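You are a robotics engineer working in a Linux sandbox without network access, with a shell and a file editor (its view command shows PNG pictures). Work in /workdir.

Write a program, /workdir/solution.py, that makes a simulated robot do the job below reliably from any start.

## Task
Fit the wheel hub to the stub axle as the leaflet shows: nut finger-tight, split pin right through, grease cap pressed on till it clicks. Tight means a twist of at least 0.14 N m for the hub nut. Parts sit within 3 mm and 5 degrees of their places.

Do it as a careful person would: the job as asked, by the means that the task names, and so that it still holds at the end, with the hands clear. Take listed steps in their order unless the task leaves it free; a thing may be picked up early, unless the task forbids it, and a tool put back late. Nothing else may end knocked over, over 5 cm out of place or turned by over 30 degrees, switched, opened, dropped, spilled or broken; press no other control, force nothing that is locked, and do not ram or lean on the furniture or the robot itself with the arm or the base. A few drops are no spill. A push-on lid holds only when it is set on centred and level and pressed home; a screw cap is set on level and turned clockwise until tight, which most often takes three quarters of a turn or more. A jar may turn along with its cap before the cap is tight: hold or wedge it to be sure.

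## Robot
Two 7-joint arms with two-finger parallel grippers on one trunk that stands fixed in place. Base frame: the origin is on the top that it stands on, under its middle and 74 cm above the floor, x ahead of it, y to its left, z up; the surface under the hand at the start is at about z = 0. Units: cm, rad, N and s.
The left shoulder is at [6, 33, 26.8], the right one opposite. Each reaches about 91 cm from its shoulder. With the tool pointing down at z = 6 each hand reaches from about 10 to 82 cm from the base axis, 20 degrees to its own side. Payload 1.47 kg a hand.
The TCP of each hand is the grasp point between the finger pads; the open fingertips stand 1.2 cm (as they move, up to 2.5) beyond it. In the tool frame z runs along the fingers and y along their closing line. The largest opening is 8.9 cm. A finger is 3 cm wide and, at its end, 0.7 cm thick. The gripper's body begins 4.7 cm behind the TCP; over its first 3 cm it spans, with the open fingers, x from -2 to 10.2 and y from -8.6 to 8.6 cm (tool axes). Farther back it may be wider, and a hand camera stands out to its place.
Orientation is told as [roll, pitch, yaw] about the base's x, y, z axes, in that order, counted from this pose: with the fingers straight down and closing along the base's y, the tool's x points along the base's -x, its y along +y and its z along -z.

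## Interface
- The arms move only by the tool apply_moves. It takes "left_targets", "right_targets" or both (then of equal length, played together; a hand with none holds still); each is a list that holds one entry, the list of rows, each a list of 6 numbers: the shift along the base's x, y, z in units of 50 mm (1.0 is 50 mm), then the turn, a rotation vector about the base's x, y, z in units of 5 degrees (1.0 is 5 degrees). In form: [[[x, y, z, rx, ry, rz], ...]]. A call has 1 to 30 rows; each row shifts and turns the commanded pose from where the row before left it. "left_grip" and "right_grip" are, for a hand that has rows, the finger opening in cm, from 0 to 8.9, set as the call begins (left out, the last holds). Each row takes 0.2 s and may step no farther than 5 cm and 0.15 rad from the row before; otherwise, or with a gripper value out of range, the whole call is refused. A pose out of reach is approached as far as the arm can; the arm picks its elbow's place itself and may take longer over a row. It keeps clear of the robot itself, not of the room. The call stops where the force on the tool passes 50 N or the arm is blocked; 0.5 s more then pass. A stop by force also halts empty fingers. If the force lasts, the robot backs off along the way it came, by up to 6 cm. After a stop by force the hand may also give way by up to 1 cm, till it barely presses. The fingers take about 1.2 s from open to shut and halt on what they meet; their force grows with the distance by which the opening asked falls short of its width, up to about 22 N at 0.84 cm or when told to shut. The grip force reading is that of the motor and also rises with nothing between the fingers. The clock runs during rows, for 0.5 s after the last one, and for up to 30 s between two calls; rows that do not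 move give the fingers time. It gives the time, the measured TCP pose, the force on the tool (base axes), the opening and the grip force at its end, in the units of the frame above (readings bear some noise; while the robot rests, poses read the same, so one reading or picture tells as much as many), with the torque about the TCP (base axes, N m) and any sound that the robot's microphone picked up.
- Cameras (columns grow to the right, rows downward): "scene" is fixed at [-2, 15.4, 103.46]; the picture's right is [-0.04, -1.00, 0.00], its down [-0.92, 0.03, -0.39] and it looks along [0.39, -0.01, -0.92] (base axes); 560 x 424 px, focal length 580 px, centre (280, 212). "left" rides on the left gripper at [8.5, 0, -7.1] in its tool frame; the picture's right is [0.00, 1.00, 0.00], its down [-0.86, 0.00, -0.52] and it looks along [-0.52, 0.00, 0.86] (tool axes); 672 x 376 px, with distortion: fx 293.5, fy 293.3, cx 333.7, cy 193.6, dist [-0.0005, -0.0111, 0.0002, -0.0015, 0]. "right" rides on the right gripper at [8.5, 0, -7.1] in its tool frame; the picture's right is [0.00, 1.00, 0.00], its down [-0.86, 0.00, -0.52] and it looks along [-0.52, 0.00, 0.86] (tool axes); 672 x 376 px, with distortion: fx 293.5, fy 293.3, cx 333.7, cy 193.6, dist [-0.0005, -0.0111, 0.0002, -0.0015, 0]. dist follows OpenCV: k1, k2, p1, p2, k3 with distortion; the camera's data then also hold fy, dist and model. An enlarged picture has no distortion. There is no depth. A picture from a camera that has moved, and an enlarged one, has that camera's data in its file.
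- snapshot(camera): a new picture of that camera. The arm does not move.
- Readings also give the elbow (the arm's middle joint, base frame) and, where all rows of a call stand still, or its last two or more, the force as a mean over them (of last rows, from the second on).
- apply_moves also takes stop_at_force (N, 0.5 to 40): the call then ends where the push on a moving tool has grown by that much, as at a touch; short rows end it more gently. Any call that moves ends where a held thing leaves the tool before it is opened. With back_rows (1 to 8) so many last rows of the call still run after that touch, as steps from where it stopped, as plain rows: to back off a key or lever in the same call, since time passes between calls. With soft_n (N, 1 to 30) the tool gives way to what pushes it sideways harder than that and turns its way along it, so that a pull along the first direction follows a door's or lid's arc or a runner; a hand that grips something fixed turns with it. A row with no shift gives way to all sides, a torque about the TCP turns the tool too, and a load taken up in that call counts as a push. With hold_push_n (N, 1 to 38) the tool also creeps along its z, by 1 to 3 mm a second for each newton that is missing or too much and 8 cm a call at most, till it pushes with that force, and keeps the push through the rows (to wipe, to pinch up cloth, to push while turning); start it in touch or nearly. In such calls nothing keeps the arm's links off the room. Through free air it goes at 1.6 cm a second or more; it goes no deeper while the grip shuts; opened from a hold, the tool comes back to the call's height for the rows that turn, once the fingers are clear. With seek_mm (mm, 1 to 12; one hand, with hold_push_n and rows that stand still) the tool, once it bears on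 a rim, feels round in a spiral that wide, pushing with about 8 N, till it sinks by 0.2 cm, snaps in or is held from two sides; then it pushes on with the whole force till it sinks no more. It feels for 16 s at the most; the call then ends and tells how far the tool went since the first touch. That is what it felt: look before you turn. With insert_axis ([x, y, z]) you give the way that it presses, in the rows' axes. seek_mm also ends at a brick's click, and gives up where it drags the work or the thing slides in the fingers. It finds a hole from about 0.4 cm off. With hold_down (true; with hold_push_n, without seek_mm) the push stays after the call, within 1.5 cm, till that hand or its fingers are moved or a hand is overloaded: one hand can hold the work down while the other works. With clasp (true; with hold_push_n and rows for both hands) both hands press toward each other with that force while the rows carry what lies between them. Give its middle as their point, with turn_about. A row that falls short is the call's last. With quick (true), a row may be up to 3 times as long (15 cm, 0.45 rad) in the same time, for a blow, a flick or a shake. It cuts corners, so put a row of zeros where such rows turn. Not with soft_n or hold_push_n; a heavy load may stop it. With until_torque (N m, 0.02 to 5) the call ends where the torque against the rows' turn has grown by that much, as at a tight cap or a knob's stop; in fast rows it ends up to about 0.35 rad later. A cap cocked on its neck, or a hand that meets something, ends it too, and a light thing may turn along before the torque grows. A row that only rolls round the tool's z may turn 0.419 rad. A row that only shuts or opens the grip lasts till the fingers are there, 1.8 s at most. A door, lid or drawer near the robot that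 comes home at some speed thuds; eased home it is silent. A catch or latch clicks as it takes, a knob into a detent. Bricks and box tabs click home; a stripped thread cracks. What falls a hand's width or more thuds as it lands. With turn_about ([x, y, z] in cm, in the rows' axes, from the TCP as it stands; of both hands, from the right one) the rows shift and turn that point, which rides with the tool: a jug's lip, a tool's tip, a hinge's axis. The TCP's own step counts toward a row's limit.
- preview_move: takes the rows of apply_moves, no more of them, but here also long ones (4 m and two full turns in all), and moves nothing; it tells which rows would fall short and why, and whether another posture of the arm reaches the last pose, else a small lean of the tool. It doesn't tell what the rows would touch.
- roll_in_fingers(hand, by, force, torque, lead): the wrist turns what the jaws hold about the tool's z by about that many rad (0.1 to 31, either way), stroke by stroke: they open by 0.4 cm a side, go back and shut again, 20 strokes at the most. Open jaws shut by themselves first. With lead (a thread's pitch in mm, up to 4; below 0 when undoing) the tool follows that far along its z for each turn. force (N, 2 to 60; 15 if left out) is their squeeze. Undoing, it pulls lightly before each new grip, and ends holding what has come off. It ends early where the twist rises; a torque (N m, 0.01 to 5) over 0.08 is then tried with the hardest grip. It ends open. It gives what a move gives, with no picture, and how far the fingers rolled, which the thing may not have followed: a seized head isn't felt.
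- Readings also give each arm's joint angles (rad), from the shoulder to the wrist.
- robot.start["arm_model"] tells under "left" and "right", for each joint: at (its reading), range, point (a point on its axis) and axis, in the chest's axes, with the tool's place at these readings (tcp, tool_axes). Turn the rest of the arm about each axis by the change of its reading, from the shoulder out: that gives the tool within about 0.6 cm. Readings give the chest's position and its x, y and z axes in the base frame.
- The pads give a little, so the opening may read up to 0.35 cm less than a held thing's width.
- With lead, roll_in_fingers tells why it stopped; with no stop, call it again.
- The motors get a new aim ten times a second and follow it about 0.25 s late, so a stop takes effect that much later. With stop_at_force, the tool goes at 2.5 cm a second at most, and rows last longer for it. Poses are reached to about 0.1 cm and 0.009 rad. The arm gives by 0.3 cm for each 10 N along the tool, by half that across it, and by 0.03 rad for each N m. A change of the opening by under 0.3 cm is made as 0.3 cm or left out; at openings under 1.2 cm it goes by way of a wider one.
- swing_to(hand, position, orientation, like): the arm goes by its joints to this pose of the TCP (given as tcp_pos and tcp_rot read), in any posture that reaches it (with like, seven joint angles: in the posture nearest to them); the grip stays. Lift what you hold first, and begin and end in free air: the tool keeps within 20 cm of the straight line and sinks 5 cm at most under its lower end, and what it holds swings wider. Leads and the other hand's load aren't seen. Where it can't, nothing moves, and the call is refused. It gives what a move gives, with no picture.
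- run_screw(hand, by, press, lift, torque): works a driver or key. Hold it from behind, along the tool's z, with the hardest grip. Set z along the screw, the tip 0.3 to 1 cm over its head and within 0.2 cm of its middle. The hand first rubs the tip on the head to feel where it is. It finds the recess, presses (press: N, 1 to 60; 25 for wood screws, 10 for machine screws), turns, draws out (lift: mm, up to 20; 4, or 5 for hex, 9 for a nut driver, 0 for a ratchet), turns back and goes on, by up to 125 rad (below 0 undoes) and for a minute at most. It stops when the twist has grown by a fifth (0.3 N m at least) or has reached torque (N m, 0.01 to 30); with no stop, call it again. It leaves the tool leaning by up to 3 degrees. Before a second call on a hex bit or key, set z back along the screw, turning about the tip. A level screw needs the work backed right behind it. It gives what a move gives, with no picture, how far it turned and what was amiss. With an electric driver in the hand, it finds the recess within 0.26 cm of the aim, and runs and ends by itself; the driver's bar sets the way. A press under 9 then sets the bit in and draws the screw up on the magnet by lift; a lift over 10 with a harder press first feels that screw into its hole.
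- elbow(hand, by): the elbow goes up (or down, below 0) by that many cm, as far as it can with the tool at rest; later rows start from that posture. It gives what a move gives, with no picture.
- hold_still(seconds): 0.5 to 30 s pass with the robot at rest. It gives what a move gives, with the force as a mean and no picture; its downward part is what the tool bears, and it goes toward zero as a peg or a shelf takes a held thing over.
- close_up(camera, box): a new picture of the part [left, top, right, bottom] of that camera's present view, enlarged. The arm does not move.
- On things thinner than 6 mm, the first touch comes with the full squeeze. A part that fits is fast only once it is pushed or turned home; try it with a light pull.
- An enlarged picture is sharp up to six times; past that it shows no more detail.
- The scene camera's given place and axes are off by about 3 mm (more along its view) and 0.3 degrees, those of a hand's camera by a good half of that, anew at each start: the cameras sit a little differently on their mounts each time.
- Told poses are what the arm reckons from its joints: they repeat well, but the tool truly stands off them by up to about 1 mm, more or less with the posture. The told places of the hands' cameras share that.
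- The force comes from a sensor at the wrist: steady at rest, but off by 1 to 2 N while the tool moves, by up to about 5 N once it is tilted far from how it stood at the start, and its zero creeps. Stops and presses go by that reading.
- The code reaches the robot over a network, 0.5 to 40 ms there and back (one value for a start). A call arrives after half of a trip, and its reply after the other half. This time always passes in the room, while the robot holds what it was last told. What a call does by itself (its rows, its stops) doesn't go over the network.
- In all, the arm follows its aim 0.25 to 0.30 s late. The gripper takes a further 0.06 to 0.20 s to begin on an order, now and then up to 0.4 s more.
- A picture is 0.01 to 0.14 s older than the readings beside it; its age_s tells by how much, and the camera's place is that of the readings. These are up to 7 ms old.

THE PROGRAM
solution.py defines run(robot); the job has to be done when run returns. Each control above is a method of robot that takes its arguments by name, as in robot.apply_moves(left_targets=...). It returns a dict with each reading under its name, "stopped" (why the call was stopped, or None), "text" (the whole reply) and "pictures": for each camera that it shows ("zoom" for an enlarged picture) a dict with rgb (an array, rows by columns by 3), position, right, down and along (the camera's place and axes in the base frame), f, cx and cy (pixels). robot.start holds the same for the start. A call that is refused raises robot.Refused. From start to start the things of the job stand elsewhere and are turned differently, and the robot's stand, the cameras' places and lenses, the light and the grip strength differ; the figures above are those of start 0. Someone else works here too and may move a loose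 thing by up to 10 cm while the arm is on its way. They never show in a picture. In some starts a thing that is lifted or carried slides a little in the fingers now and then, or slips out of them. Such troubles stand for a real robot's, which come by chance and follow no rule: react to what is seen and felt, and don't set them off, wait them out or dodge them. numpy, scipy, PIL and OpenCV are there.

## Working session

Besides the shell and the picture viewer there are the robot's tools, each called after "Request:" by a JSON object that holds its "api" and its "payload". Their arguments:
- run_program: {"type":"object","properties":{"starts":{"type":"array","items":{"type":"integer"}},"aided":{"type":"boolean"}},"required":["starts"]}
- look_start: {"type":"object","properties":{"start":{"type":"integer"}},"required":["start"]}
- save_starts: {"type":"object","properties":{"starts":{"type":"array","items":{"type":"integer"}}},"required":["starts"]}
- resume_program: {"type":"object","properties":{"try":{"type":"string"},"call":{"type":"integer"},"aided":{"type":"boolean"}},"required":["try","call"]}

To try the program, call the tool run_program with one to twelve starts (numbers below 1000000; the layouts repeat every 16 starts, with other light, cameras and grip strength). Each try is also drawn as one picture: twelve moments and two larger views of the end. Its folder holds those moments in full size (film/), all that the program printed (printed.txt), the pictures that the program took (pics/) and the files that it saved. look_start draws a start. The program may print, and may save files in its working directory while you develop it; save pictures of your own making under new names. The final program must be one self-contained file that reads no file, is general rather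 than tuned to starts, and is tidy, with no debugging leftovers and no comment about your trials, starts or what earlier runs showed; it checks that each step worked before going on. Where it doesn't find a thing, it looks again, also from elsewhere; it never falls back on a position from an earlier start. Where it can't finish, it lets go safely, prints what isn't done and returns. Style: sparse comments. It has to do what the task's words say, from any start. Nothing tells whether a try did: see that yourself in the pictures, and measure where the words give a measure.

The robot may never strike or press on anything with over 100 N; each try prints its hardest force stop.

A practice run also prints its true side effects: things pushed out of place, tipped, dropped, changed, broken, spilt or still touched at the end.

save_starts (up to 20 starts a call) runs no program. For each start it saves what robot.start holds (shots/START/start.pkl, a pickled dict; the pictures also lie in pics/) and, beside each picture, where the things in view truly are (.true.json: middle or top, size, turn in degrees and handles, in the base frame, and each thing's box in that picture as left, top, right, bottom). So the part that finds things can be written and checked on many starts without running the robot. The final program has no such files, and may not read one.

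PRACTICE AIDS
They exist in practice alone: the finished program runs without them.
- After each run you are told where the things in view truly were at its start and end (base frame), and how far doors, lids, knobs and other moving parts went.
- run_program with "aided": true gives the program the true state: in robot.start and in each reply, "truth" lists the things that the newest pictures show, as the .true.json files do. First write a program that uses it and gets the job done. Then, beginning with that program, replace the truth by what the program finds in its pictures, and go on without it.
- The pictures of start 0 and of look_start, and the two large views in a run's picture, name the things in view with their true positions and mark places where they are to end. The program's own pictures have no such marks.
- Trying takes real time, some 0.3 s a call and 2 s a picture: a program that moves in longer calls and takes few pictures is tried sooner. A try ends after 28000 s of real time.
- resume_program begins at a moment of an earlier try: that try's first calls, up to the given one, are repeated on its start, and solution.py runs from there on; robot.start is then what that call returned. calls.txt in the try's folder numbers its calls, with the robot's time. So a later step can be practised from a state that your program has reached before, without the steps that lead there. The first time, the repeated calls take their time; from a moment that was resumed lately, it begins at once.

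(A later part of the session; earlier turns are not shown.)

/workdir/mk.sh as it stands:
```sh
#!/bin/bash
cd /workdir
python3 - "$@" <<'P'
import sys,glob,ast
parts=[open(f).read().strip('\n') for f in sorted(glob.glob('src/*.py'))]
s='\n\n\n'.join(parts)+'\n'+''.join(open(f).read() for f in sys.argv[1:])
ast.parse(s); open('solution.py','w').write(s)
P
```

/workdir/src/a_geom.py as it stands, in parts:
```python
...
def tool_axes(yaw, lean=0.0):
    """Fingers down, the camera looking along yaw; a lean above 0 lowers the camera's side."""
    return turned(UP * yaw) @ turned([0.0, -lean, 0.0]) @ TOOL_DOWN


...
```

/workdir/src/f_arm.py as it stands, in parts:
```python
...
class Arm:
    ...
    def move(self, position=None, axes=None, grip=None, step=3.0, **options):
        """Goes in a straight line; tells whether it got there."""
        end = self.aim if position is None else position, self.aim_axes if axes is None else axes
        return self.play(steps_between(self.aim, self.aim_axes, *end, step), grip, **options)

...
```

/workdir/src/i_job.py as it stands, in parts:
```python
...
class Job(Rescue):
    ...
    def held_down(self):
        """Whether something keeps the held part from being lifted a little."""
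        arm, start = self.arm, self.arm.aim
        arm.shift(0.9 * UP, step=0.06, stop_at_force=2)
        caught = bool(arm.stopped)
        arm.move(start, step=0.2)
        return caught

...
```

```bash
cd /workdir && cat src/d_stray.py && cat src/h_job.py
```

```text
# ---------------------------------------------------------------- parts that lie any way up

def contour(kind, towards, count=None):
    """The edges that show from that direction, both in the part's own frame."""
    if kind is PIN:
        side = 0.15 * unit(np.cross([1, 0, 0], towards))
        legs = [[(0.55, 0, 0.15) + way * side, (3.5, 0, 0.15) + way * side] for way in (1, -1)]
        return circles(PIN.rims, count=count) + segments(legs, 0.25 if count else 0.08)
    if kind is NUT:
        face, edges = kind.height * (towards[2] > 0), []
        for a, b in polygon([1.37 * heading(k * PI / 3) for k in range(6)]):
            shows = (a + b) @ towards > 0
            edges += polygon([a, b, b + UP, a + UP]) if shows else [(a + face * UP, b + face * UP)]
        return circles([(0.825, face, 0)], count=count) + segments(edges, 0.35 if count else 0.1)
    facing, rise = bearing(towards), towards[2] / (flat(towards) + 1e-9)
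    upper = [(radius, z) for radius, z, side in kind.rims if side == 0]
    lower = kind.underside or [(radius, kind.height - z) for radius, z in upper]
    corners = np.array([(0, 0), *kind.profile, (0, kind.height)])
    steps = np.diff(corners, axis=0)
    shows_from = steps[:, 0] * rise / np.maximum(steps[:, 1], 1e-6)
    outline = Outline(np.zeros((0, 3)), np.zeros((0, 3)))
    if abs(rise) > 0.2:
        outline += circles([(radius, z, 0) for radius, z in (upper if rise > 0 else lower)], count=count)
    for (radius, z), below, above, limits in zip(corners[1:], steps, steps[1:], zip(shows_from, shows_from[1:])):
        rim = circles([(radius, z, 0)], facing, count)
        if below[0] * above[1] > below[1] * above[0]:
            outline += rim.pick(rim.points @ heading(facing) > radius * min(limits))
        if above[1] > 0.4 and abs(limits[1]) < 0.9:
            sides = [heading(facing + way * np.arccos(limits[1])) for way in (1, -1)]
            outline += segments([[radius * out + z * UP, (radius + above[0]) * out + (z + above[1]) * UP] for out in sides],
                                0.35 if count else 0.1)
    return outline


def attitudes(kind):
    """A fair sample of the ways in which the part can lie."""
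    if kind is PIN:
        return [turned(UP * yaw) @ turned([0, pitch, 0]) @ turned([roll, 0, 0]) for yaw in np.arange(0, 2 * PI, 0.08)
                for pitch, roll in ((0, 0), (0.25, 0), (-0.25, 0), (0.11, PI / 2))]
    tilts = np.linspace(0, PI, 15)[:None if kind.underside else 8]
    return [turned(tilt * heading(way)) @ turned(UP * (way + spin))
            for tilt, spin in product(tilts, np.arange(4 if kind is NUT else 1) * PI / 12)
            for way in np.linspace(0, 2 * PI, 1 + int(27 * np.sin(tilt)), endpoint=False)]


def fit_stray(views, kind, place, span, grounds, fixed, loose):
    """The part in whatever pose fits the views best, within span of the place and a little above one of the grounds."""
    first, centre, hull = views[0], kind.centre, kind.hull
    solids, tinted = [solid for solid in fixed + loose if solid.distance(at_height(place, 5)[None])[0] < span + 8], {}
    for view in views:
        colours = np.dstack([view.tint, view.light])
        mask = (np.clip(colours, *kind.colour) == colours).all(-1) & ~view.bare
        tinted[view] = ndimage.maximum_filter(mask, int(0.5 * view.scale(place)) + 1).astype(np.float32)

    def seen(view, foot, axes, count=None):
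        return contour(kind, (view.place - foot - axes @ centre) @ axes, count)

    def colour(view, outline, feet, axes):
        return view.lookup(tinted[view], feet[:, None] + outline.points[::5] @ axes.T).mean(1) ** 0.5

    def score(view, feet, axes, width):
        outline = seen(view, feet.mean(0), axes, 20)
        crosswise = Outline(outline.points, np.cross(outline.tangents, (view.place - feet.mean(0)) @ axes))
        edges = search(view, outline, feet, width, axes) - 0.6 * search(view, crosswise, feet, width, axes)
        return edges * colour(view, outline, feet, axes)

    def free(feet, axes):
        clear = feet[:, 2] + (hull @ axes[2]).min() > -0.4
        for solid in solids:
            clear &= solid.distance(feet + axes @ centre) > -0.35
        return feet[clear]

    guesses = []
    for axes, ground in product(attitudes(kind), grounds):
        feet = lattice(at_height(place - axes @ centre, ground - (hull @ axes[2]).min()), span, 0.2)
        feet = free(feet[colour(first, seen(first, feet.mean(0), axes, 20), feet, axes) > 0.6], axes)
        if len(feet):
            scores = score(first, feet, axes, 0.12)
            guesses.append((scores.max(), feet[scores.argmax()], axes))
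    starts = []
    for _, foot, axes in sorted(guesses, key=lambda guess: -guess[0])[:150]:
        ray = unit(first.place - foot)
        feet = free(np.vstack([lattice(foot + 0.15 * step * ray, 0.12, 0.12) for step in range(-16, 17)]), axes)
        scores = sum(score(view, feet, axes, 0.1) for view in views)
        starts.append((scores.max(), feet[scores.argmax()], axes))
    things = [Thing(kind, place)]
    for _, foot, axes in sorted(starts, key=lambda start: -start[0])[:12]:
        for reaches in ((0.2, 0.12), (0.08, 0.05, 0.03)):
            sights = [(view, seen(view, foot, axes)) for view in views]
            pose = partial(displaced, foot, axes, centre)
            foot, axes = pose(fit(sights, pose, [0.3, 0.3, 0.3, 0.15, 0.15, 0.15], reaches))
        quality = np.mean([sharpness(view, outline, foot, axes) * colour(view, outline, foot[None], axes)[0]
                           for view, outline in sights])
        if kind is PIN:  # with its eye on edge it looks like any straight rim
            quality *= np.interp(abs(axes[2, 2]), [0.4, 0.8], [0.7, 1])
        if clearance(foot + hull @ axes.T, fixed) > -0.75:
            things.append(Thing.posed(kind, foot, axes, quality))
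    return max(things, key=lambda thing: thing.quality)


def displaced(foot, axes, about, by):
    moved = turned(by[3:]) @ axes
    return foot + by[:3] + (axes - moved) @ about, moved




# ---------------------------------------------------------------- taking and holding

FINGER_HALF_WIDTH, PALM, HOVER, LOOK_HEIGHT = 1.5, 4.4, 7.0, 19.0


@dataclass
class Grasp:
    """A way to take a part; turn counts from the part's yaw where that matters, shift goes towards the camera."""
    kind: Kind
    arm: Arm
    turn: float
    lean: float = 0.0
    shift: float = 0.0
    by_wall = False

    @property
    def width(self):
        return self.kind.squeeze or self.kind.width

    @property
    def opening(self):
        return self.kind.width + (1.2 if self.kind.radius < 2.6 or self.kind is HUB else 1.5)

    @property
    def on_ground(self):
        return self.kind.tips[0] == 0 and not self.by_wall

    def yaw(self, thing):
        return self.turn + (thing.yaw if self.kind.marks else 0)

    def slant(self):
        """How much higher than their lowest corner the fingertips cross the part."""
        return (FINGER_HALF_WIDTH + self.shift * np.sign(self.lean)) * abs(np.sin(self.lean))

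    def pose(self, thing):
        axes = tool_axes(self.yaw(thing), self.lean)
        crossing = thing.foot + (self.kind.tips[0] + self.slant()) * UP
        return crossing + axes @ [self.shift, 0, -tip_reach(self.width)], axes

    def resembles(self, other):
        return self.arm is other.arm and self.lean == other.lean and abs(wrap(self.turn - other.turn)) < 0.6


class WallGrasp(Grasp):
    """For a bearing with its small end up, whose cone slips out of a grip across it: one finger's corner goes into the bore.

    Here shift, 1 or -1, tells on which side the wall is taken."""
    by_wall, width, opening = True, 0.78, 1.9

    def pose(self, thing):
        out, way = self.shift * heading(self.turn + PI / 2), np.sign(self.lean)
        axes = turned(0.14 * np.cross(out, UP)) @ tool_axes(self.turn, self.lean)
        bore = 1.345 if self.kind is LARGE else 0.9
        corner = thing.centre + bore * out - 0.26 * way * heading(self.turn) + (self.kind.height / 2 - 0.62) * UP
        return corner - axes @ [way * FINGER_HALF_WIDTH, -self.shift * self.width / 2, tip_reach(self.width)], axes


def grasps(arm, kind):
    """The ways to take such a part, each with what speaks against it."""
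    if kind is PIN:
        ways = [(turn, lean * way, 1.25 * way) for turn, way in ((0, 1), (PI, -1)) for lean in (0, -0.15, -0.3)]
    else:
        turns = np.arange(0, 2 * PI, PI / 2 if kind is HUB else PI / 36)
        shifts = (0,) if kind is HUB else (0, 0.4, 0.8, -0.4, -0.8)
        ways = product(turns, (0, 0.1, 0.2, 0.3, 0.4, -0.12), shifts)
    for way in ways:
        grasp = Grasp(kind, arm, *way)
        if kind.tips[0] + grasp.slant() <= kind.tips[1]:
            askew = abs(wrap(grasp.turn, PI / 3)) if kind is NUT else 0.14 * grasp.turn if kind is PIN else 0
            yield 8 * abs(grasp.lean) + (kind is not PIN) * abs(grasp.shift) + 6 * askew + 6 * (kind is LARGE), grasp
    if kind is LARGE:
        for way in product(np.arange(0, 2 * PI, PI / 18), (-0.65, 0.65), (1, -1)):
            yield 2.0 * (way[1] > 0), WallGrasp(kind, arm, *way)


@dataclass
class Hold:
    """How a part sits in the hand: its foot and its axes in the tool's frame."""
    grasp: Grasp
    offset: np.ndarray
    axes: np.ndarray

    @property
    def kind(self):
        return self.grasp.kind

    def foot(self, arm):
        return arm.position + arm.axes @ self.offset

    def tool_pose(self, foot, yaw):
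        """Where the tool has to be for the part to stand upright there."""
        axes = turned(UP * yaw) @ self.axes.T
        return foot - axes @ self.offset, axes

    def points(self):
        return self.offset + self.kind.hull @ self.axes.T


def refine(view, kind, foot, axes, frame, spread, shape=np.eye(3), hidden_by=None):
    """Fits the part's pose; spread bounds its shifts and tilts along the frame's axes and its turn about its own."""
    outline = kind.outline(view, foot, axes)
    outline = Outline(outline.points @ shape, outline.tangents @ shape)
    if hidden_by:
        outline = outline.pick(~hidden_by.hides(view.place, foot + outline.points @ axes.T))

    def pose(v):
        return foot + frame @ v[:3], turned(frame[:, :2] @ v[3:5]) @ axes @ turned(UP * v[5])

    fitted = pose(fit([(view, outline)], pose, np.maximum(spread, 1e-4)))
    return sharpness(view, outline, *fitted), *fitted


def best(fits):
    return max(fits, key=lambda entry: entry[0])


def measure_pin(arm, view, hold):
    """As measure_hold for the pin, which only swings about its eye: the end of its shank tells how far it droops."""
    eye, axes = hold.foot(arm) + PIN.height / 2 * UP, arm.axes @ hold.axes
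    droop, yaw, _ = lattice(np.array([0.22, 0, 0]), (0.38, 0.18), 0.01).T
    shanks = SHANK * np.c_[np.cos(droop) * np.cos(yaw), np.sin(yaw), -np.sin(droop) * np.cos(yaw)] @ axes.T
    sight = unit(eye + SHANK * axes[:, 0] - view.place)
    across = unit(np.cross(sight, axes[:, 0]))
    facing = np.c_[np.cross(across, sight), across, sight]

    def seen(outline, share, further=0.0):
        return search(view, outline, eye + share * shanks + further * facing[:, 0], 0.03, facing)

    sides = segments([[(-0.15, side, 0), (0.15, side, 0)] for side in (-0.15, 0.15)])
    along = np.mean([seen(sides, share) for share in (0.3, 0.5, 0.7, 0.9)], axis=0)
    ending = seen(circles([(0.15, 0, 1)], count=24), 1) - seen(sides, 1, 0.4)
    likeliest = np.argmax(along * (0.2 + ending) - 0.05 * np.abs(droop))
    shortened = (SHANK * axes[:, 0] - shanks[likeliest]) @ facing[:, 0]
    plain = abs(shortened) > 0.15 and ending[likeliest] > 0.3 and not hold.grasp.turn
    swing = turned([0, droop[likeliest] * plain, 0]) @ turned(UP * yaw[likeliest])
    behind_finger = abs(shanks[likeliest] @ arm.axes[:, 1]) > 0.42 and not hold.grasp.turn
    return None if along[likeliest] < 0.3 or behind_finger else Hold(hold.grasp, hold.offset, hold.axes @ swing)


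def measure_hold(arm, view, hold):
    """The hold as the picture shows it now, or None where the part does not show between the fingers."""
    kind, foot, axes = hold.kind, hold.foot(arm), arm.axes @ hold.axes
    ahead, across, down = arm.axes.T
    squash = arm.opening / kind.width if kind.squeeze else 1
    shape = hold.axes.T @ np.diag([1, squash, 1]) @ hold.axes
    rims = circles(kind.rims, bearing((view.place - foot) @ axes))
    rims = Outline(rims.points @ shape, rims.tangents @ shape)

    def attempt(along, sink, pitch, tilt):
        pitched, found = turned(across * pitch) @ axes, foot
        for span, step in ((along, 0.1), (0.1, 0.03)):
            feet = lattice(found, (span, min(span, sink)), step, ahead, down)
            tops = (feet + kind.height * pitched[:, 2] - arm.position) @ arm.axes
            on_pads = abs(tops[:, 0]) < FINGER_HALF_WIDTH + 0.3 + 0.3 * kind.height
            on_pads &= tops[:, 2] < tip_reach(arm.opening) + 0.1
            found = feet[np.where(on_pads, search(view, rims, feet, 0.6 * step, pitched), -1).argmax()]
        if kind.marks:
            turns = np.linspace(-0.2, 0.2, 21) if kind is HUB else np.arange(-0.5, 0.5, 0.03) * kind.period
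            pitched = max((pitched @ turned(UP * turn) for turn in turns),
                          key=lambda turn: search(view, kind.marks, [found], 0.04, turn)[0])
        spread = [along, 0.06, max(sink, 0.02), 0, tilt, 0.1 * bool(kind.marks)]
        return refine(view, kind, found, pitched, arm.axes, spread, shape)

    if hold.grasp.by_wall:
        feet = [place_rims(view, kind.rims, foot - sag * UP, 0.6) for sag in (0, 0.2)]
        spread = [0.2, 0.2, 0.08, 0.04, 0.04, 0]
        quality, foot, axes = best(refine(view, kind, foot, axes, np.eye(3), spread) for foot in feet)
    else:
        as_taken = attempt(0.2, 0, 0, 0.005)
        slid = best(attempt(1.2, 1.0, pitch, 0.1) for pitch in (0, 0.15, -0.15, 0.35, -0.35))
        quality, foot, axes = slid if slid[0] > as_taken[0] + 0.12 else as_taken
    return Hold(hold.grasp, arm.axes.T @ (foot - arm.position), arm.axes.T @ axes) if quality > 0.3 else None


class Handling(Bench):
    """Taking parts up, carrying them and putting them down."""

    def __init__(self, robot):
        super().__init__(robot)
        self.way_back, self.last_seen = None, None

    def plan_grasp(self, thing, tried):
        """The best way to take the thing with either arm, if there is room for one."""
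        kind, ways = thing.kind, []
        for arm in self.arms:
            outward = arm.outward_yaw(thing.foot)
            for cost, grasp in grasps(arm, kind):
                roll = abs(wrap(outward - grasp.yaw(thing)))
                cost += 0.15 * roll + sum(3 * grasp.resembles(other) + 0.7 * (other.arm is arm) for other in tried)
                ways.append((cost + (0 if arm is self.arm else 4 if arm.axle is not None else 5), grasp))
        solids = {arm: self.obstacles(arm, thing) for arm in self.arms}
        if self.arm.position[2] < 50:
            solids[self.other(self.arm)][-1] = column(self.arm.home, 11.0, 110, 57)
        least, chosen = np.inf, None
        for cost, grasp in sorted(ways, key=lambda way: way[0]):
            if cost >= least:
                break
            arm, (position, axes) = grasp.arm, grasp.pose(thing)
            hover = position - HOVER * axes[:, 2]
            if not (arm.can_take(position, axes) and arm.can_take(hover, axes)):
                continue
            cost += arm.strain(position, axes)
            points, crowding = hand_points([grasp.opening, grasp.width]), 0
            cost += np.clip(-3 * clearance(position + points @ axes.T, MAST_FITTINGS), 0, 6)
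            for place in (position, (position + hover) / 2, hover, hover + 4 * UP, hover + 8 * UP):
                gap = arm.clearance(place, axes, points, solids[arm])
                crowding = max(crowding, np.interp(gap, [-0.6, 0, 0.3, 0.8, 2], [30, 8, 3, 0.8, 0], left=np.inf))
                if cost + crowding >= least:
                    break
            else:
                least, chosen = cost + crowding, grasp
        return chosen

    def approach(self, kind, tried):
        """Brings the open hand over the part and looks at it closely; gives the part and the grasp."""
        for _ in range(4):
            thing = self.loose[kind]
            grasp = self.plan_grasp(thing, tried)
            if grasp is None:
                break
            tried.append(grasp)
            self.use(grasp.arm)
            position, axes = grasp.pose(thing)
            self.travel(position - HOVER * axes[:, 2], axes, grasp.opening)
            view = self.arm.close_up(thing.middle + kind.height * 0.6 * UP, max(thing.radius, 2) + 1.3)
            seen = recognise(view, kind, thing.foot, 1.4, 0.02 if kind is PIN else 0.15)
            if seen.quality < 0.35:
                break
            if kind.marks:
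                seen.yaw = thing.yaw + wrap(seen.yaw - thing.yaw, kind.period)
            self.loose[kind] = seen
            if flat(seen.foot - thing.foot) < 0.6 and abs(seen.yaw - thing.yaw) < 0.2:
                return seen, grasp
            tried.pop()
        self.last_seen = self.loose.pop(kind).middle
        raise Trouble(f"the {kind.name} cannot be taken where it was seen")

    def pick(self, kind, tried):
        """Takes the part off the bench; low parts are taken with the fingertips felt down to the ground."""
        thing, grasp = self.approach(kind, tried)
        arm = self.arm
        position, axes = grasp.pose(thing)
        down, draw_in = axes[:, 2], tip_reach(grasp.width) - tip_reach(grasp.opening)
        if not arm.move(position - (HOVER - 1) * down, axes):
            raise Trouble(f"the hand could not get at the {kind.name}")
        feel = (draw_in + 0.45) * grasp.on_ground
        through = (arm.move(position - 0.8 * down, step=0.5, stop_at_force=5) and arm.trim()
                   and arm.move(position + feel * down, step=0.12, stop_at_force=2.5))
        short = (position - arm.position) @ down + draw_in * grasp.on_ground
        self.last_seen = None
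        del self.loose[kind]
        if not through and (not arm.stopped or short > (0.35 if feel else 0.2)):
            arm.shift(-HOVER * down)
            raise Trouble(f"the hand could not get at the {kind.name}")
        if not through:
            arm.shift(-max(draw_in + 0.04, 0) * down * (kind is not PIN))
            thing.foot[2] += short * abs(down[2]) * grasp.on_ground
        elif feel:
            arm.move(position)
        hold = self.take_hold(thing, grasp)
        self.way_back = arm.aim, arm.aim_axes, grasp.opening
        if kind.squeeze:
            with suppress(Dropped):  # squashed rubber settles in the fingers as it comes off the bench
                arm.shift(-0.4 * down)
        if not (arm.holding() and arm.shift(-HOVER * down, step=1.5)):
            raise Trouble(f"the {kind.name} could not be lifted")
        return hold

    def take_hold(self, thing, grasp):
        arm, kind = self.arm, thing.kind
        with suppress(Dropped):
            arm.grip(kind.squeeze)
        least = HUB.width + 0.3 if kind is RING else grasp.width - min(0.8, grasp.width / 2)
        if not (arm.holding() and least < arm.opening < grasp.width + 0.5):
            arm.grip(grasp.opening)
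            arm.shift(-HOVER * arm.aim_axes[:, 2])
            raise Trouble(f"the fingers missed the {kind.name}")
        offset = arm.axes.T @ (thing.foot - arm.position) * [1, grasp.by_wall, 1]
        axes = turned(thing.tilt) @ turned(UP * (thing.yaw if kind.marks else grasp.yaw(thing)))
        hold = Hold(grasp, offset, arm.axes.T @ axes)
        self.load, arm.clicked = hold.points(), False
        return hold

    def put_back(self):
        """Sets down what the hand holds, where it came from if that can be reached, and lets go."""
        arm = self.arm
        with suppress(Dropped):
            arm.play([np.zeros(6)] * 6)
            if arm.holding():
                opening = arm.opening + 1.2
                if self.way_back:
                    position, axes, opening = self.way_back
                    try:
                        self.travel(position - HOVER * axes[:, 2], axes)
                    except HeldUp:
                        position = at_height(arm.aim, 2.5)
                    arm.move(position, step=0.3, stop_at_force=3)
                arm.grip(opening)
                arm.shift(-HOVER * arm.aim_axes[:, 2])
        self.way_back, self.load = None, np.zeros((0, 3))

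    def check_hold(self, hold):
        arm, kind = self.arm, hold.kind
        if arm.holding():
            centre = hold.foot(arm) + arm.axes @ hold.axes @ [EYE_TO_MIDDLE * (kind is PIN), 0, kind.height * 0.6]
            view = arm.close_up(centre, max(kind.radius, 2.0) + 0.8)
            hold = (measure_pin if kind is PIN else measure_hold)(arm, view, hold)
            if hold:
                return hold
        raise Trouble(f"the {kind.name} is not in the hand as it should be")

    def line_up(self, hold, foot, yaw):
        """Measures the part in the hand and sets it upright there, until no more than a small move is left."""
        for _ in range(3):
            hold = self.check_hold(hold)
            position, axes = hold.tool_pose(foot, yaw)
            close = self.arm.at(position, axes, 0.4)
            self.arm.move(position, axes, step=0.5)
            if close:
                break
        self.arm.trim()
        return hold

    def awkwardness(self, position, axes):
        """What speaks against that pose of the hand near the axle."""
        arm = self.arm
        gap = arm.clearance(at_height(position, 11), axes, hand_points([6.0]), self.room)
        roll = abs(arm.posture(position, axes)[0][6])
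        return 0.3 * roll + arm.strain(position, axes) + max(0, 2 - gap) + 50 * (not arm.can_take(position, axes))

    def bring(self, hold, place, yaws):
        """Brings the part to place(yaw) at the best of the yaws and measures it there; gives the hold and the yaw."""
        yaw = min(yaws, key=lambda yaw: yaws[yaw] + self.awkwardness(*hold.tool_pose(place(yaw), yaw)))
        self.travel(*hold.tool_pose(place(yaw), yaw))
        return self.line_up(hold, place(yaw), yaw), yaw

    def let_go(self, hold):
        self.arm.grip(min(hold.grasp.opening, hold.kind.width + 0.9))
        self.way_back, self.load = None, np.zeros((0, 3))
        self.arm.move(at_height(self.arm.aim, LOOK_HEIGHT), step=1.5)
```

```bash
cd /workdir && cat > dev/free_air.py <<'E'

def run(robot):
    job = Job(robot)
    for arm in job.arms:
        job.arm = arm
        for lean in (0, 0.3):
            arm.move(arm.aim, tool_axes(0, lean))
            print(arm.side, lean, [job.held_down() for _ in range(8)])
E
./mk.sh dev/free_air.py && grep -n "self.arm\b.*=\|def __init__" src/g_bench.py | head
```

```text
8:    def __init__(self, robot):
10:        self.arm = self.arms[0]
77:            self.arm = arm
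100:        self.arm = min(self.arms, key=lambda arm: flat(before - arm.base))
```

Request:
{"api": "run_program", "payload": {"starts": [0,5], "aided": true}}

```text
start 0: the program ran to its end; ended at 167 s after 68 calls; force stops 0; side effects: none; picture: runs/071_start0/film.png
truly, at the start (base frame, cm): brown grease seal middle [30.3, 34.1, 0.4], turned -131.0 degrees; large taper bearing middle [57.2, 23.3, 0.8], turned 108.0 degrees; black bearing spacer middle [37.2, 23.3, 1.1], turned 34.0 degrees; wheel hub middle [47.9, 13.7, 2.7], turned 133.0 degrees; small taper bearing middle [46.4, 41.8, 0.7], turned -117.0 degrees; thrust washer middle [30.2, -6.7, 1.5], turned -117.0 degrees; slotted nut lock middle [18.1, 12.1, 0.9], turned 91.0 degrees; split pin middle [27.4, -12.2, 1.5], turned -117.0 degrees; orange centring ring middle [12.4, 19.0, 0.5], turned -136.0 degrees; hub nut middle [12.6, 6.0, 0.5], turned -91.0 degrees; grease cap middle [26.4, 5.5, 1.9], turned -73.0 degrees; leaflet middle [60.0, -0.7, 13.3], turned -140.0 degrees; ribbed parts rest middle [28.7, -9.6, 0.7], turned -117.0 degrees
truly, at the end (base frame, cm): brown grease seal middle [30.3, 34.1, 0.4], turned -131.0 degrees; large taper bearing middle [57.2, 23.3, 0.8], turned 108.0 degrees; black bearing spacer middle [37.2, 23.3, 1.1], turned 34.0 degrees; wheel hub middle [47.9, 13.7, 2.7], turned 133.0 degrees; small taper bearing middle [46.4, 41.8, 0.7], turned -117.0 degrees; thrust washer middle [30.2, -6.7, 1.5], turned -117.0 degrees; slotted nut lock middle [18.1, 12.1, 0.9], turned 91.0 degrees; split pin middle [27.4, -12.2, 1.5], turned -117.0 degrees; orange centring ring middle [12.4, 19.0, 0.5], turned -136.0 degrees; hub nut middle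 [12.6, 6.0, 0.5], turned -91.0 degrees; grease cap middle [26.4, 5.5, 1.9], turned -73.0 degrees; leaflet middle [60.0, -0.7, 13.3], turned -140.0 degrees; ribbed parts rest middle [28.7, -9.6, 0.7], turned -117.0 degrees
left 0 [False, False, False, False, False, False, False, False]
left 0.3 [False, False, False, False, False, False, False, False]
right 0 [False, False, False, False, False, False, False, False]
right 0.3 [False, False, False, False, False, False, False, False]

start 5: the program ran to its end; ended at 165 s after 68 calls; force stops 0; side effects: none; picture: runs/071_start5/film.png
truly, at the start (base frame, cm): brown grease seal middle [26.1, 48.0, 0.4], turned 19.0 degrees; large taper bearing middle [44.4, 38.7, 0.8], turned 136.0 degrees; black bearing spacer middle [26.4, 36.0, 1.1], turned -104.0 degrees; wheel hub middle [49.8, 24.3, 2.7], turned 132.0 degrees; small taper bearing middle [60.0, 33.7, 0.7], turned 122.0 degrees; thrust washer middle [13.9, 8.5, 1.5], turned -114.0 degrees; split pin middle [11.4, 2.8, 1.5], turned -114.0 degrees; orange centring ring middle [40.1, 8.9, 0.5], turned 174.0 degrees; hub nut middle [37.2, 26.9, 0.5], turned -26.0 degrees; grease cap middle [24.3, 13.6, 1.9], turned -123.0 degrees; leaflet middle [54.7, -0.3, 13.3], turned -132.0 degrees
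truly, at the end (base frame, cm): brown grease seal middle [26.1, 48.0, 0.4], turned 19.0 degrees; large taper bearing middle [44.4, 38.7, 0.8], turned 136.0 degrees; black bearing spacer middle [26.4, 36.0, 1.1], turned -104.0 degrees; wheel hub middle [49.8, 24.3, 2.7], turned 132.0 degrees; small taper bearing middle [60.0, 33.7, 0.7], turned 122.0 degrees; thrust washer middle [13.9, 8.5, 1.5], turned -114.0 degrees; split pin middle [11.4, 2.8, 1.5], turned -114.0 degrees; orange centring ring middle [40.1, 8.9, 0.5], turned 174.0 degrees; hub nut middle [37.2, 26.9, 0.5], turned -26.0 degrees; grease cap middle [24.3, 13.6, 1.9], turned -123.0 degrees; leaflet middle [54.7, -0.3, 13.3], turned -132.0 degrees
left 0 [False, False, False, False, False, False, False, False]
left 0.3 [False, False, False, False, False, False, False, False]
right 0 [False, False, False, False, False, False, False, False]
right 0.3 [False, False, False, False, False, False, False, False]
```

```bash
cd /workdir && cp -r src src_bak9 && ./mk.sh && (python3 -m pyflakes solution.py 2>&1 | head); python3 - <<'P'
import ast,re,collections
s=open('solution.py').read()
t=ast.parse(s)
names=set()
for n in ast.walk(t):
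    if isinstance(n,(ast.FunctionDef,ast.ClassDef)): names.add(n.name)
for n in t.body:
    if isinstance(n,ast.Assign):
        for tg in n.targets:
            for x in ast.walk(tg):
                if isinstance(x,ast.Name): names.add(x.id)
    if isinstance(n,(ast.Import,ast.ImportFrom)):
        for a in n.names: names.add(a.asname or a.name)
for n in sorted(names):
    if len(re.findall(r'\b'+re.escape(n)+r'\b',s))<2: print('unused',n)
print(len(s.splitlines()),'lines')
P
grep -n "print\|truth\|open(" solution.py; grep -n "#" solution.py; cat src/a_geom.py src/g_bench.py
```

```text
python3.13: No module named pyflakes
unused __add__
2330 lines
1752:            self.last_seen = self.carry_to_open([self.arm.aim_axes])
1794:        self.loose[neighbour] = Thing(neighbour, at_height(self.carry_to_open([self.arm.aim_axes]), 0))
1931:    def carry_to_open(self, attitudes):
1947:        return self.carry_to_open(axes for _, axes in ways_down(thing, snatch))
2326:        print(f"Stopped: {trouble}. Not fitted: {', '.join(kind.name for kind in job.to_fit)}.")
2330:        print(f"The hand is not drawn back all the way: {trouble}.")
35:# ---------------------------------------------------------------- geometry
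88:# ---------------------------------------------------------------- pictures
317:# ---------------------------------------------------------------- the parts
323:    profile: list                   # outer corners (radius, height)
324:    rims: list                      # round edges, as circles() takes them
325:    face: list                      # circles (radius, height) on its upper side
326:    colour: tuple                   # bounds of that side's two tints and of its brightness
327:    width: float                    # where the fingers take it
328:    tips: tuple                     # between which heights the fingertips may lie
329:    seat: float                     # height of its foot on the axle
330:    astride: float = 2.3            # opening at which the fingertips pass the axle and land on its top
331:    marks: Outline = None           # edges that show how it is turned
332:    period: float = 0.0             # turn after which it looks the same
333:    squeeze: float = 0.0            # opening that is asked for to hold it
334:    flanks: Outline = None          # straight edges that show from their own side only
335:    waist: float = 0.0              # height at which it is taken when it lies askew
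336:    on_side: float = PI / 2         # its tilt when it lies on its side
337:    underside: list = None          # circles (radius, height) on its lower side, where that differs from the upper
430:    tilt: tuple = (0.0, 0.0, 0.0)   # as a rotation vector
534:# ---------------------------------------------------------------- the axle and the leaflet
649:# ---------------------------------------------------------------- parts that lie any way up
742:        if kind is PIN:  # with its eye on edge it looks like any straight rim
754:# ---------------------------------------------------------------- what is in the way
861:# ---------------------------------------------------------------- the arms
1092:# ---------------------------------------------------------------- getting about and finding things
1318:# ---------------------------------------------------------------- taking and holding
1580:            with suppress(Dropped):  # squashed rubber settles in the fingers as it comes off the bench
1660:# ---------------------------------------------------------------- parts that have got away
1751:            # once round the axle the rubber springs back, and a slanted grip would lose it
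1983:# ---------------------------------------------------------------- the job
1988:PIN_IN_SIGHT = 7.0  # this far over its hole, the held pin shows against the bench
"""Fits a wheel hub to a stub axle. Units: cm, rad, N."""
from contextlib import suppress
from dataclasses import dataclass, replace
from functools import partial
from itertools import product

import cv2
import numpy as np
from scipy import ndimage
from scipy.optimize import least_squares
from scipy.spatial import ConvexHull
from scipy.spatial.transform import Rotation

PI = np.pi
UP = np.array([0.0, 0.0, 1.0])
TOOL_DOWN = np.diag([-1.0, 1.0, -1.0])


class Trouble(Exception):
    """A step did not work."""


class Dropped(Trouble):
    """A part has left the hand."""


class HeldUp(Trouble):
    """An arm did not get where it was sent."""


class Lost(Trouble):
    """A part is nowhere to be seen, or out of the hands' reach."""


# ---------------------------------------------------------------- geometry

def wrap(angle, period=2 * PI):
    return (angle + period / 2) % period - period / 2


def heading(angle):
    return np.array([np.cos(angle), np.sin(angle), 0.0])


def bearing(vector):
    return float(np.arctan2(vector[1], vector[0]))


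def flat(vector):
    return float(np.hypot(vector[0], vector[1]))


def unit(vector):
    return vector / (np.linalg.norm(vector) + 1e-9)


def angle_about(axis, start, end):
    return float(np.arctan2(axis @ np.cross(start, end), start @ end))


def at_height(point, z):
    return np.array([point[0], point[1], z], float)


def turned(vector):
    return Rotation.from_rotvec(vector).as_matrix()


def turn_between(start, end):
    return Rotation.from_matrix(end @ start.T).as_rotvec()


def tool_axes(yaw, lean=0.0):
    """Fingers down, the camera looking along yaw; a lean above 0 lowers the camera's side."""
    return turned(UP * yaw) @ turned([0.0, -lean, 0.0]) @ TOOL_DOWN


def yaw_and_lean(axes):
    yaw = bearing(axes[:, 1]) - PI / 2
    return yaw, float(np.arctan2(axes[:, 2] @ heading(yaw), -axes[2, 2]))


def tip_reach(opening):
    """How far the fingertips stand beyond the TCP."""
    return np.sqrt(5.5 ** 2 - (opening / 2 - 0.9) ** 2) - 2.98




# ---------------------------------------------------------------- getting about and finding things

class Bench:
    """What is known of the bench, and the ways of the arms over it."""

    def __init__(self, robot):
        self.arms = [Arm(robot, side) for side in ("left", "right")]
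        self.axle, self.hole = None, 0.0
        self.room, self.stack, self.rest = [CAMERA_MAST], [], []
        self.rest_pose, self.bare_spots = None, []
        self.loose, self.to_fit, self.fitted = {}, list(ORDER), []
        self.load = np.zeros((0, 3))

    def other(self, arm):
        return self.arms[arm is self.arms[0]]

    def loose_solids(self, without=None, under=np.inf):
        things = [thing for thing in self.loose.values() if thing is not without and thing.foot[2] < under]
        return [solid for thing in things for solid in solids_of(thing)]

    def obstacles(self, arm, without=None):
        rest = self.rest if without is None or without.foot[2] < RIB_TOP / 2 else []
        return self.room + self.stack + self.loose_solids(without) + rest + self.other(arm).solids()

    def travel(self, position, axes, grip=None):
        """Goes to a height where the way is clear, round to the pose, and down on it."""
        arm = self.arm
        solids = self.obstacles(arm)
        points = np.vstack([hand_points([arm.opening, grip or arm.opening]), self.load])
        for _ in range(2):
            gap, way = self.plan_way(position, axes, points, solids)
            if gap + 0.3 < min(0.6, *(arm.clearance(*pose, points, solids) for pose in (way[0], (position, axes)))):
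                break
            there = abs(way[0][0][2] - arm.aim[2]) < 0.1 or arm.move(at_height(arm.aim, way[0][0][2]))
            if there and arm.follow(way[1:], grip=grip):
                arm.straighten()
                if arm.at(position, axes, 0.07) or arm.move(position, axes) and arm.trim():
                    return
            self.get_free()
        raise HeldUp(f"the {arm.side} arm was held up on its way")

    def plan_way(self, position, axes, points, solids):
        arm = self.arm
        level, best = max(arm.aim[2], position[2]), (-np.inf, None)
        heights = np.r_[np.arange(level, max(level + 1, 42), 3.0), np.arange(level - 3, 14, -3.0)]
        for radius, height in product((np.inf, 45, 28), heights):
            way = arm.arc(position, axes, height, radius)
            gap = min(arm.clearance(*pose, points, solids) for pose in way[int(height >= level):])
            if gap > best[0] + 0.2:
                best = gap, way
            if gap > 1.5:
                break
        return best

    def get_free(self):
        """After a hold-up: rises, draws away from the other arm, sets the tool more upright and the arm in its plane."""
        arm = self.arm
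        yaw, lean = yaw_and_lean(arm.aim_axes)
        arm.move(at_height(arm.aim, max(arm.aim[2], min(arm.aim[2] + 6, 24))), tool_axes(yaw, np.clip(lean, -0.2, 0.2)))
        away = at_height(arm.aim - self.other(arm).base, 0)
        if flat(away) < 25:
            arm.shift(10 * unit(away) + max(0, 22 - arm.aim[2]) * UP, stop_at_force=10)
        pose = arm.polar(arm.aim, tool_axes(*np.clip(yaw_and_lean(arm.aim_axes), [-9, -0.2], [9, 0.2])))
        pose[3] = np.clip(pose[3], -WRIST_RANGE + 0.2, WRIST_RANGE - 0.2)
        arm.swing(*arm.from_polar(*pose))

    def park(self):
        self.travel(self.arm.home, tool_axes(self.arm.outward_yaw(self.arm.home)))

    def use(self, arm):
        """Hands the work over to that arm."""
        if arm is not self.arm:
            self.park()
            self.arm = arm
        if arm.axle is None:
            arm.straighten()
            self.calibrate()

    def find_fixtures(self):
        """Draws both arms back, then finds the axle, the leaflet and the wall."""
        for arm in self.arms:
            arm.move(arm.home)
        views = []
        for yaw, lean in ((0, 0), (0, -0.3), (0.6, -0.1), (-0.6, -0.1)):
            for arm in self.arms:
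                if views[1:] and not arm.move(arm.home, tool_axes(yaw, lean)):
                    arm.swing(arm.home, tool_axes(yaw, lean))
                views.append(arm.snapshot())
            if self.find_axle(views[-2:]) and self.find_leaflet(views):
                break
        else:
            raise Trouble("the stub axle and its leaflet were not found")
        spots = lattice(np.array([42.0, 0, 0]), (32, 72), 4.0)
        around = spots[:, None] + circles([(4, 0, 0)], count=8).points
        self.bare_spots = spots[np.any([view.lookup(view.bare, around).mean(1) > 0.7 for view in views], axis=0)]
        before = self.axle + 10 * heading(self.hole + PI / 2)
        self.arm = min(self.arms, key=lambda arm: flat(before - arm.base))
        self.use(self.arm)

    def find_axle(self, views):
        for guess in plate_candidates(views):
            if self.axle is None:
                _, arm = max(zip(views, self.arms), key=lambda pair: pair[0].prospect(guess))
                foot, hole, quality = fit_axle(arm.close_up(guess + 5 * UP, 11), guess)
                if quality > 0.5:
                    self.axle, self.hole = foot, hole
        return self.axle is not None

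    def find_leaflet(self, views):
        """Also settles the way of the pin: from the right, as one faces the leaflet."""
        middle, facing, quality = fit_leaflet(views, self.axle)
        if quality < 0.12:
            return False
        self.hole = facing - PI / 2 + wrap(self.hole - facing + PI / 2, PI)
        out = heading(self.hole + PI / 2)
        back_edge = min(np.percentile(view.onto(np.argwhere(view.bare)[:, ::-1], 0) @ out, 0.5) for view in views[:2])
        wall = np.clip(back_edge, middle @ out - 20, middle @ out - LEAFLET_HALF_DEPTH)
        self.room += [leaflet_solid(middle, facing), Solid(out[None], np.array([wall + 1]))]
        return True

    def calibrate(self):
        """Looks at the axle from several sides to learn where it is for this arm and how the camera sits."""
        arm, views = self.arm, []
        for roll, height in ((0.0, 23), (1.9, 17.5), (0.8, 22), (0.0, 17.5), (-1.9, 17.5), (-0.8, 22)):
            with suppress(HeldUp):
                self.travel(self.axle + height * UP, tool_axes(arm.outward_yaw(self.axle) - roll), WIDE_OPEN)
                views.append(arm.close_up(self.axle + 8 * UP, 5.5))
        if len(views) < 4:
            raise HeldUp(f"the {arm.side} hand does not get round the axle")
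        covered_by = [(radius, thing.foot[2] + z, side) for thing in self.fitted if thing.kind is not PIN
                      for radius, z, side in thing.kind.rims][-4:]
        axle = adjust(views, self.axle, self.hole, covered_by)[1]
        axle[2] = self.touch(axle + AXLE_TOP * UP) - AXLE_TOP
        arm.mount_error, arm.axle, turn = adjust(views, axle, self.hole, covered_by)
        self.axle, self.hole = at_height(arm.axle, 0), self.hole + turn
        self.stack[:4] = [upright(self.axle, [6.0] * 4, 1.2, yaw=self.hole),
                          upright(self.axle, [4.6, 5.0] * 2, 4.3, yaw=self.hole),
                          column(self.axle, 1.4, 9.0), column(self.axle, 0.9, AXLE_TOP)]
        arm.shift(3 * UP, grip=WIDE_OPEN)

    def touch(self, point):
        """The height at which the shut fingertips meet something at about that point."""
        arm = self.arm
        yaw = yaw_and_lean(arm.aim_axes)[0]
        arm.move(at_height(point, max(arm.aim[2], point[2] + 5)), tool_axes(yaw))
        arm.grip(0)
        arm.move(point + (tip_reach(0) + 0.7) * UP)
        if arm.shift(-1.4 * UP, step=0.1, stop_at_force=2.5):
            raise Trouble("nothing was felt under the fingertips")
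        return arm.position[2] - tip_reach(0)

    def viewpoints(self, near):
        """Places to look from: over where a thing was, over the axle, then along the bench with either arm."""
        along, out = heading(self.hole), heading(self.hole + PI / 2)
        first = self.arm
        if near is not None:
            for height, roll in product((27, 19), (0.0, 2.0, -2.0)):
                yaw = first.outward_yaw(near) - roll
                yield first, at_height(near - 0.18 * height * heading(yaw), height), tool_axes(yaw)
        for arm in (first, self.other(first)):
            for aside, ahead in ((0, 0), (22, 8), (-22, 8), (42, 10), (-42, 10)):
                place = self.axle + aside * along + ahead * out
                for roll in (-2.36, -0.79, 0.79, 2.36):
                    yield arm, place + 33 * UP, tool_axes(arm.outward_yaw(place) - roll)

    def tour(self, near):
        """Takes a hand to one viewpoint after another."""
        points = hand_points([WIDE_OPEN])
        for arm, position, axes in self.viewpoints(near):
            if arm.can_take(position, axes) and arm.clearance(position, axes, points, self.obstacles(arm)) > 1:
                try:
                    self.use(arm)
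                    self.travel(position, axes, WIDE_OPEN)
                except Trouble:
                    continue
                yield

    def find_parts(self):
        """Looks the bench over, then the parts rest from close by if the small pin has not shown."""
        self.look_for(set(ORDER) - {PIN}, None)
        if PIN not in self.loose:
            self.look_for({PIN}, self.rest_pose and self.rest_pose[0])

    def look_for(self, kinds, near):
        for _ in self.tour(near):
            self.look_round()
            if kinds <= set(self.loose):
                break

    def odd_patches(self, also_known):
        known = self.room[:-1] + MAST_FITTINGS + self.stack + self.loose_solids() + also_known
        return unexplained(self.arm.snapshot(), known + [arm.column for arm in self.arms])

    def look_round(self):
        """Takes a close look at everything in view that is not known yet."""
        for middle, size in self.odd_patches(self.rest if WASHER in self.loose and PIN in self.loose else []):
            view = self.arm.close_up(middle, size + 2.5)
            self.note_rest(view)
            things = [recognise(view, kind, middle, size + 1.5) for kind in self.to_fit]
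            taken = []
            for thing in sorted(things, key=lambda thing: -thing.quality):
                taken_up = any(flat(thing.middle - other.middle) < max(thing.radius, other.radius) for other in taken)
                if thing.quality > 0.42 and not taken_up:
                    taken.append(thing)
                    self.note(thing)

    def note(self, thing):
        for other in list(self.loose.values()):
            if other.kind is not thing.kind and flat(thing.middle - other.middle) < max(thing.radius, other.radius):
                if other.quality > thing.quality:
                    return
                del self.loose[other.kind]
        if thing.kind not in self.loose or thing.quality > self.loose[thing.kind].quality - 0.15:
            self.loose[thing.kind] = thing

    def note_rest(self, view):
        blue = ndimage.binary_opening(view.blue, iterations=2)
        if blue.sum() > 500:
            places = view.onto(np.argwhere(blue)[::5, ::-1], 0.6)
            middle, sides, degrees = cv2.minAreaRect(places[:, :2].astype(np.float32))
            if 9 < max(sides) < 12:
                middle, yaw = at_height(middle, 0), np.radians(degrees) + PI / 2 * (sides[1] > sides[0])
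                self.rest, self.rest_pose = [upright(middle, [4.9, 2.3] * 2, RIB_TOP, yaw=yaw)], (middle, heading(yaw))
```

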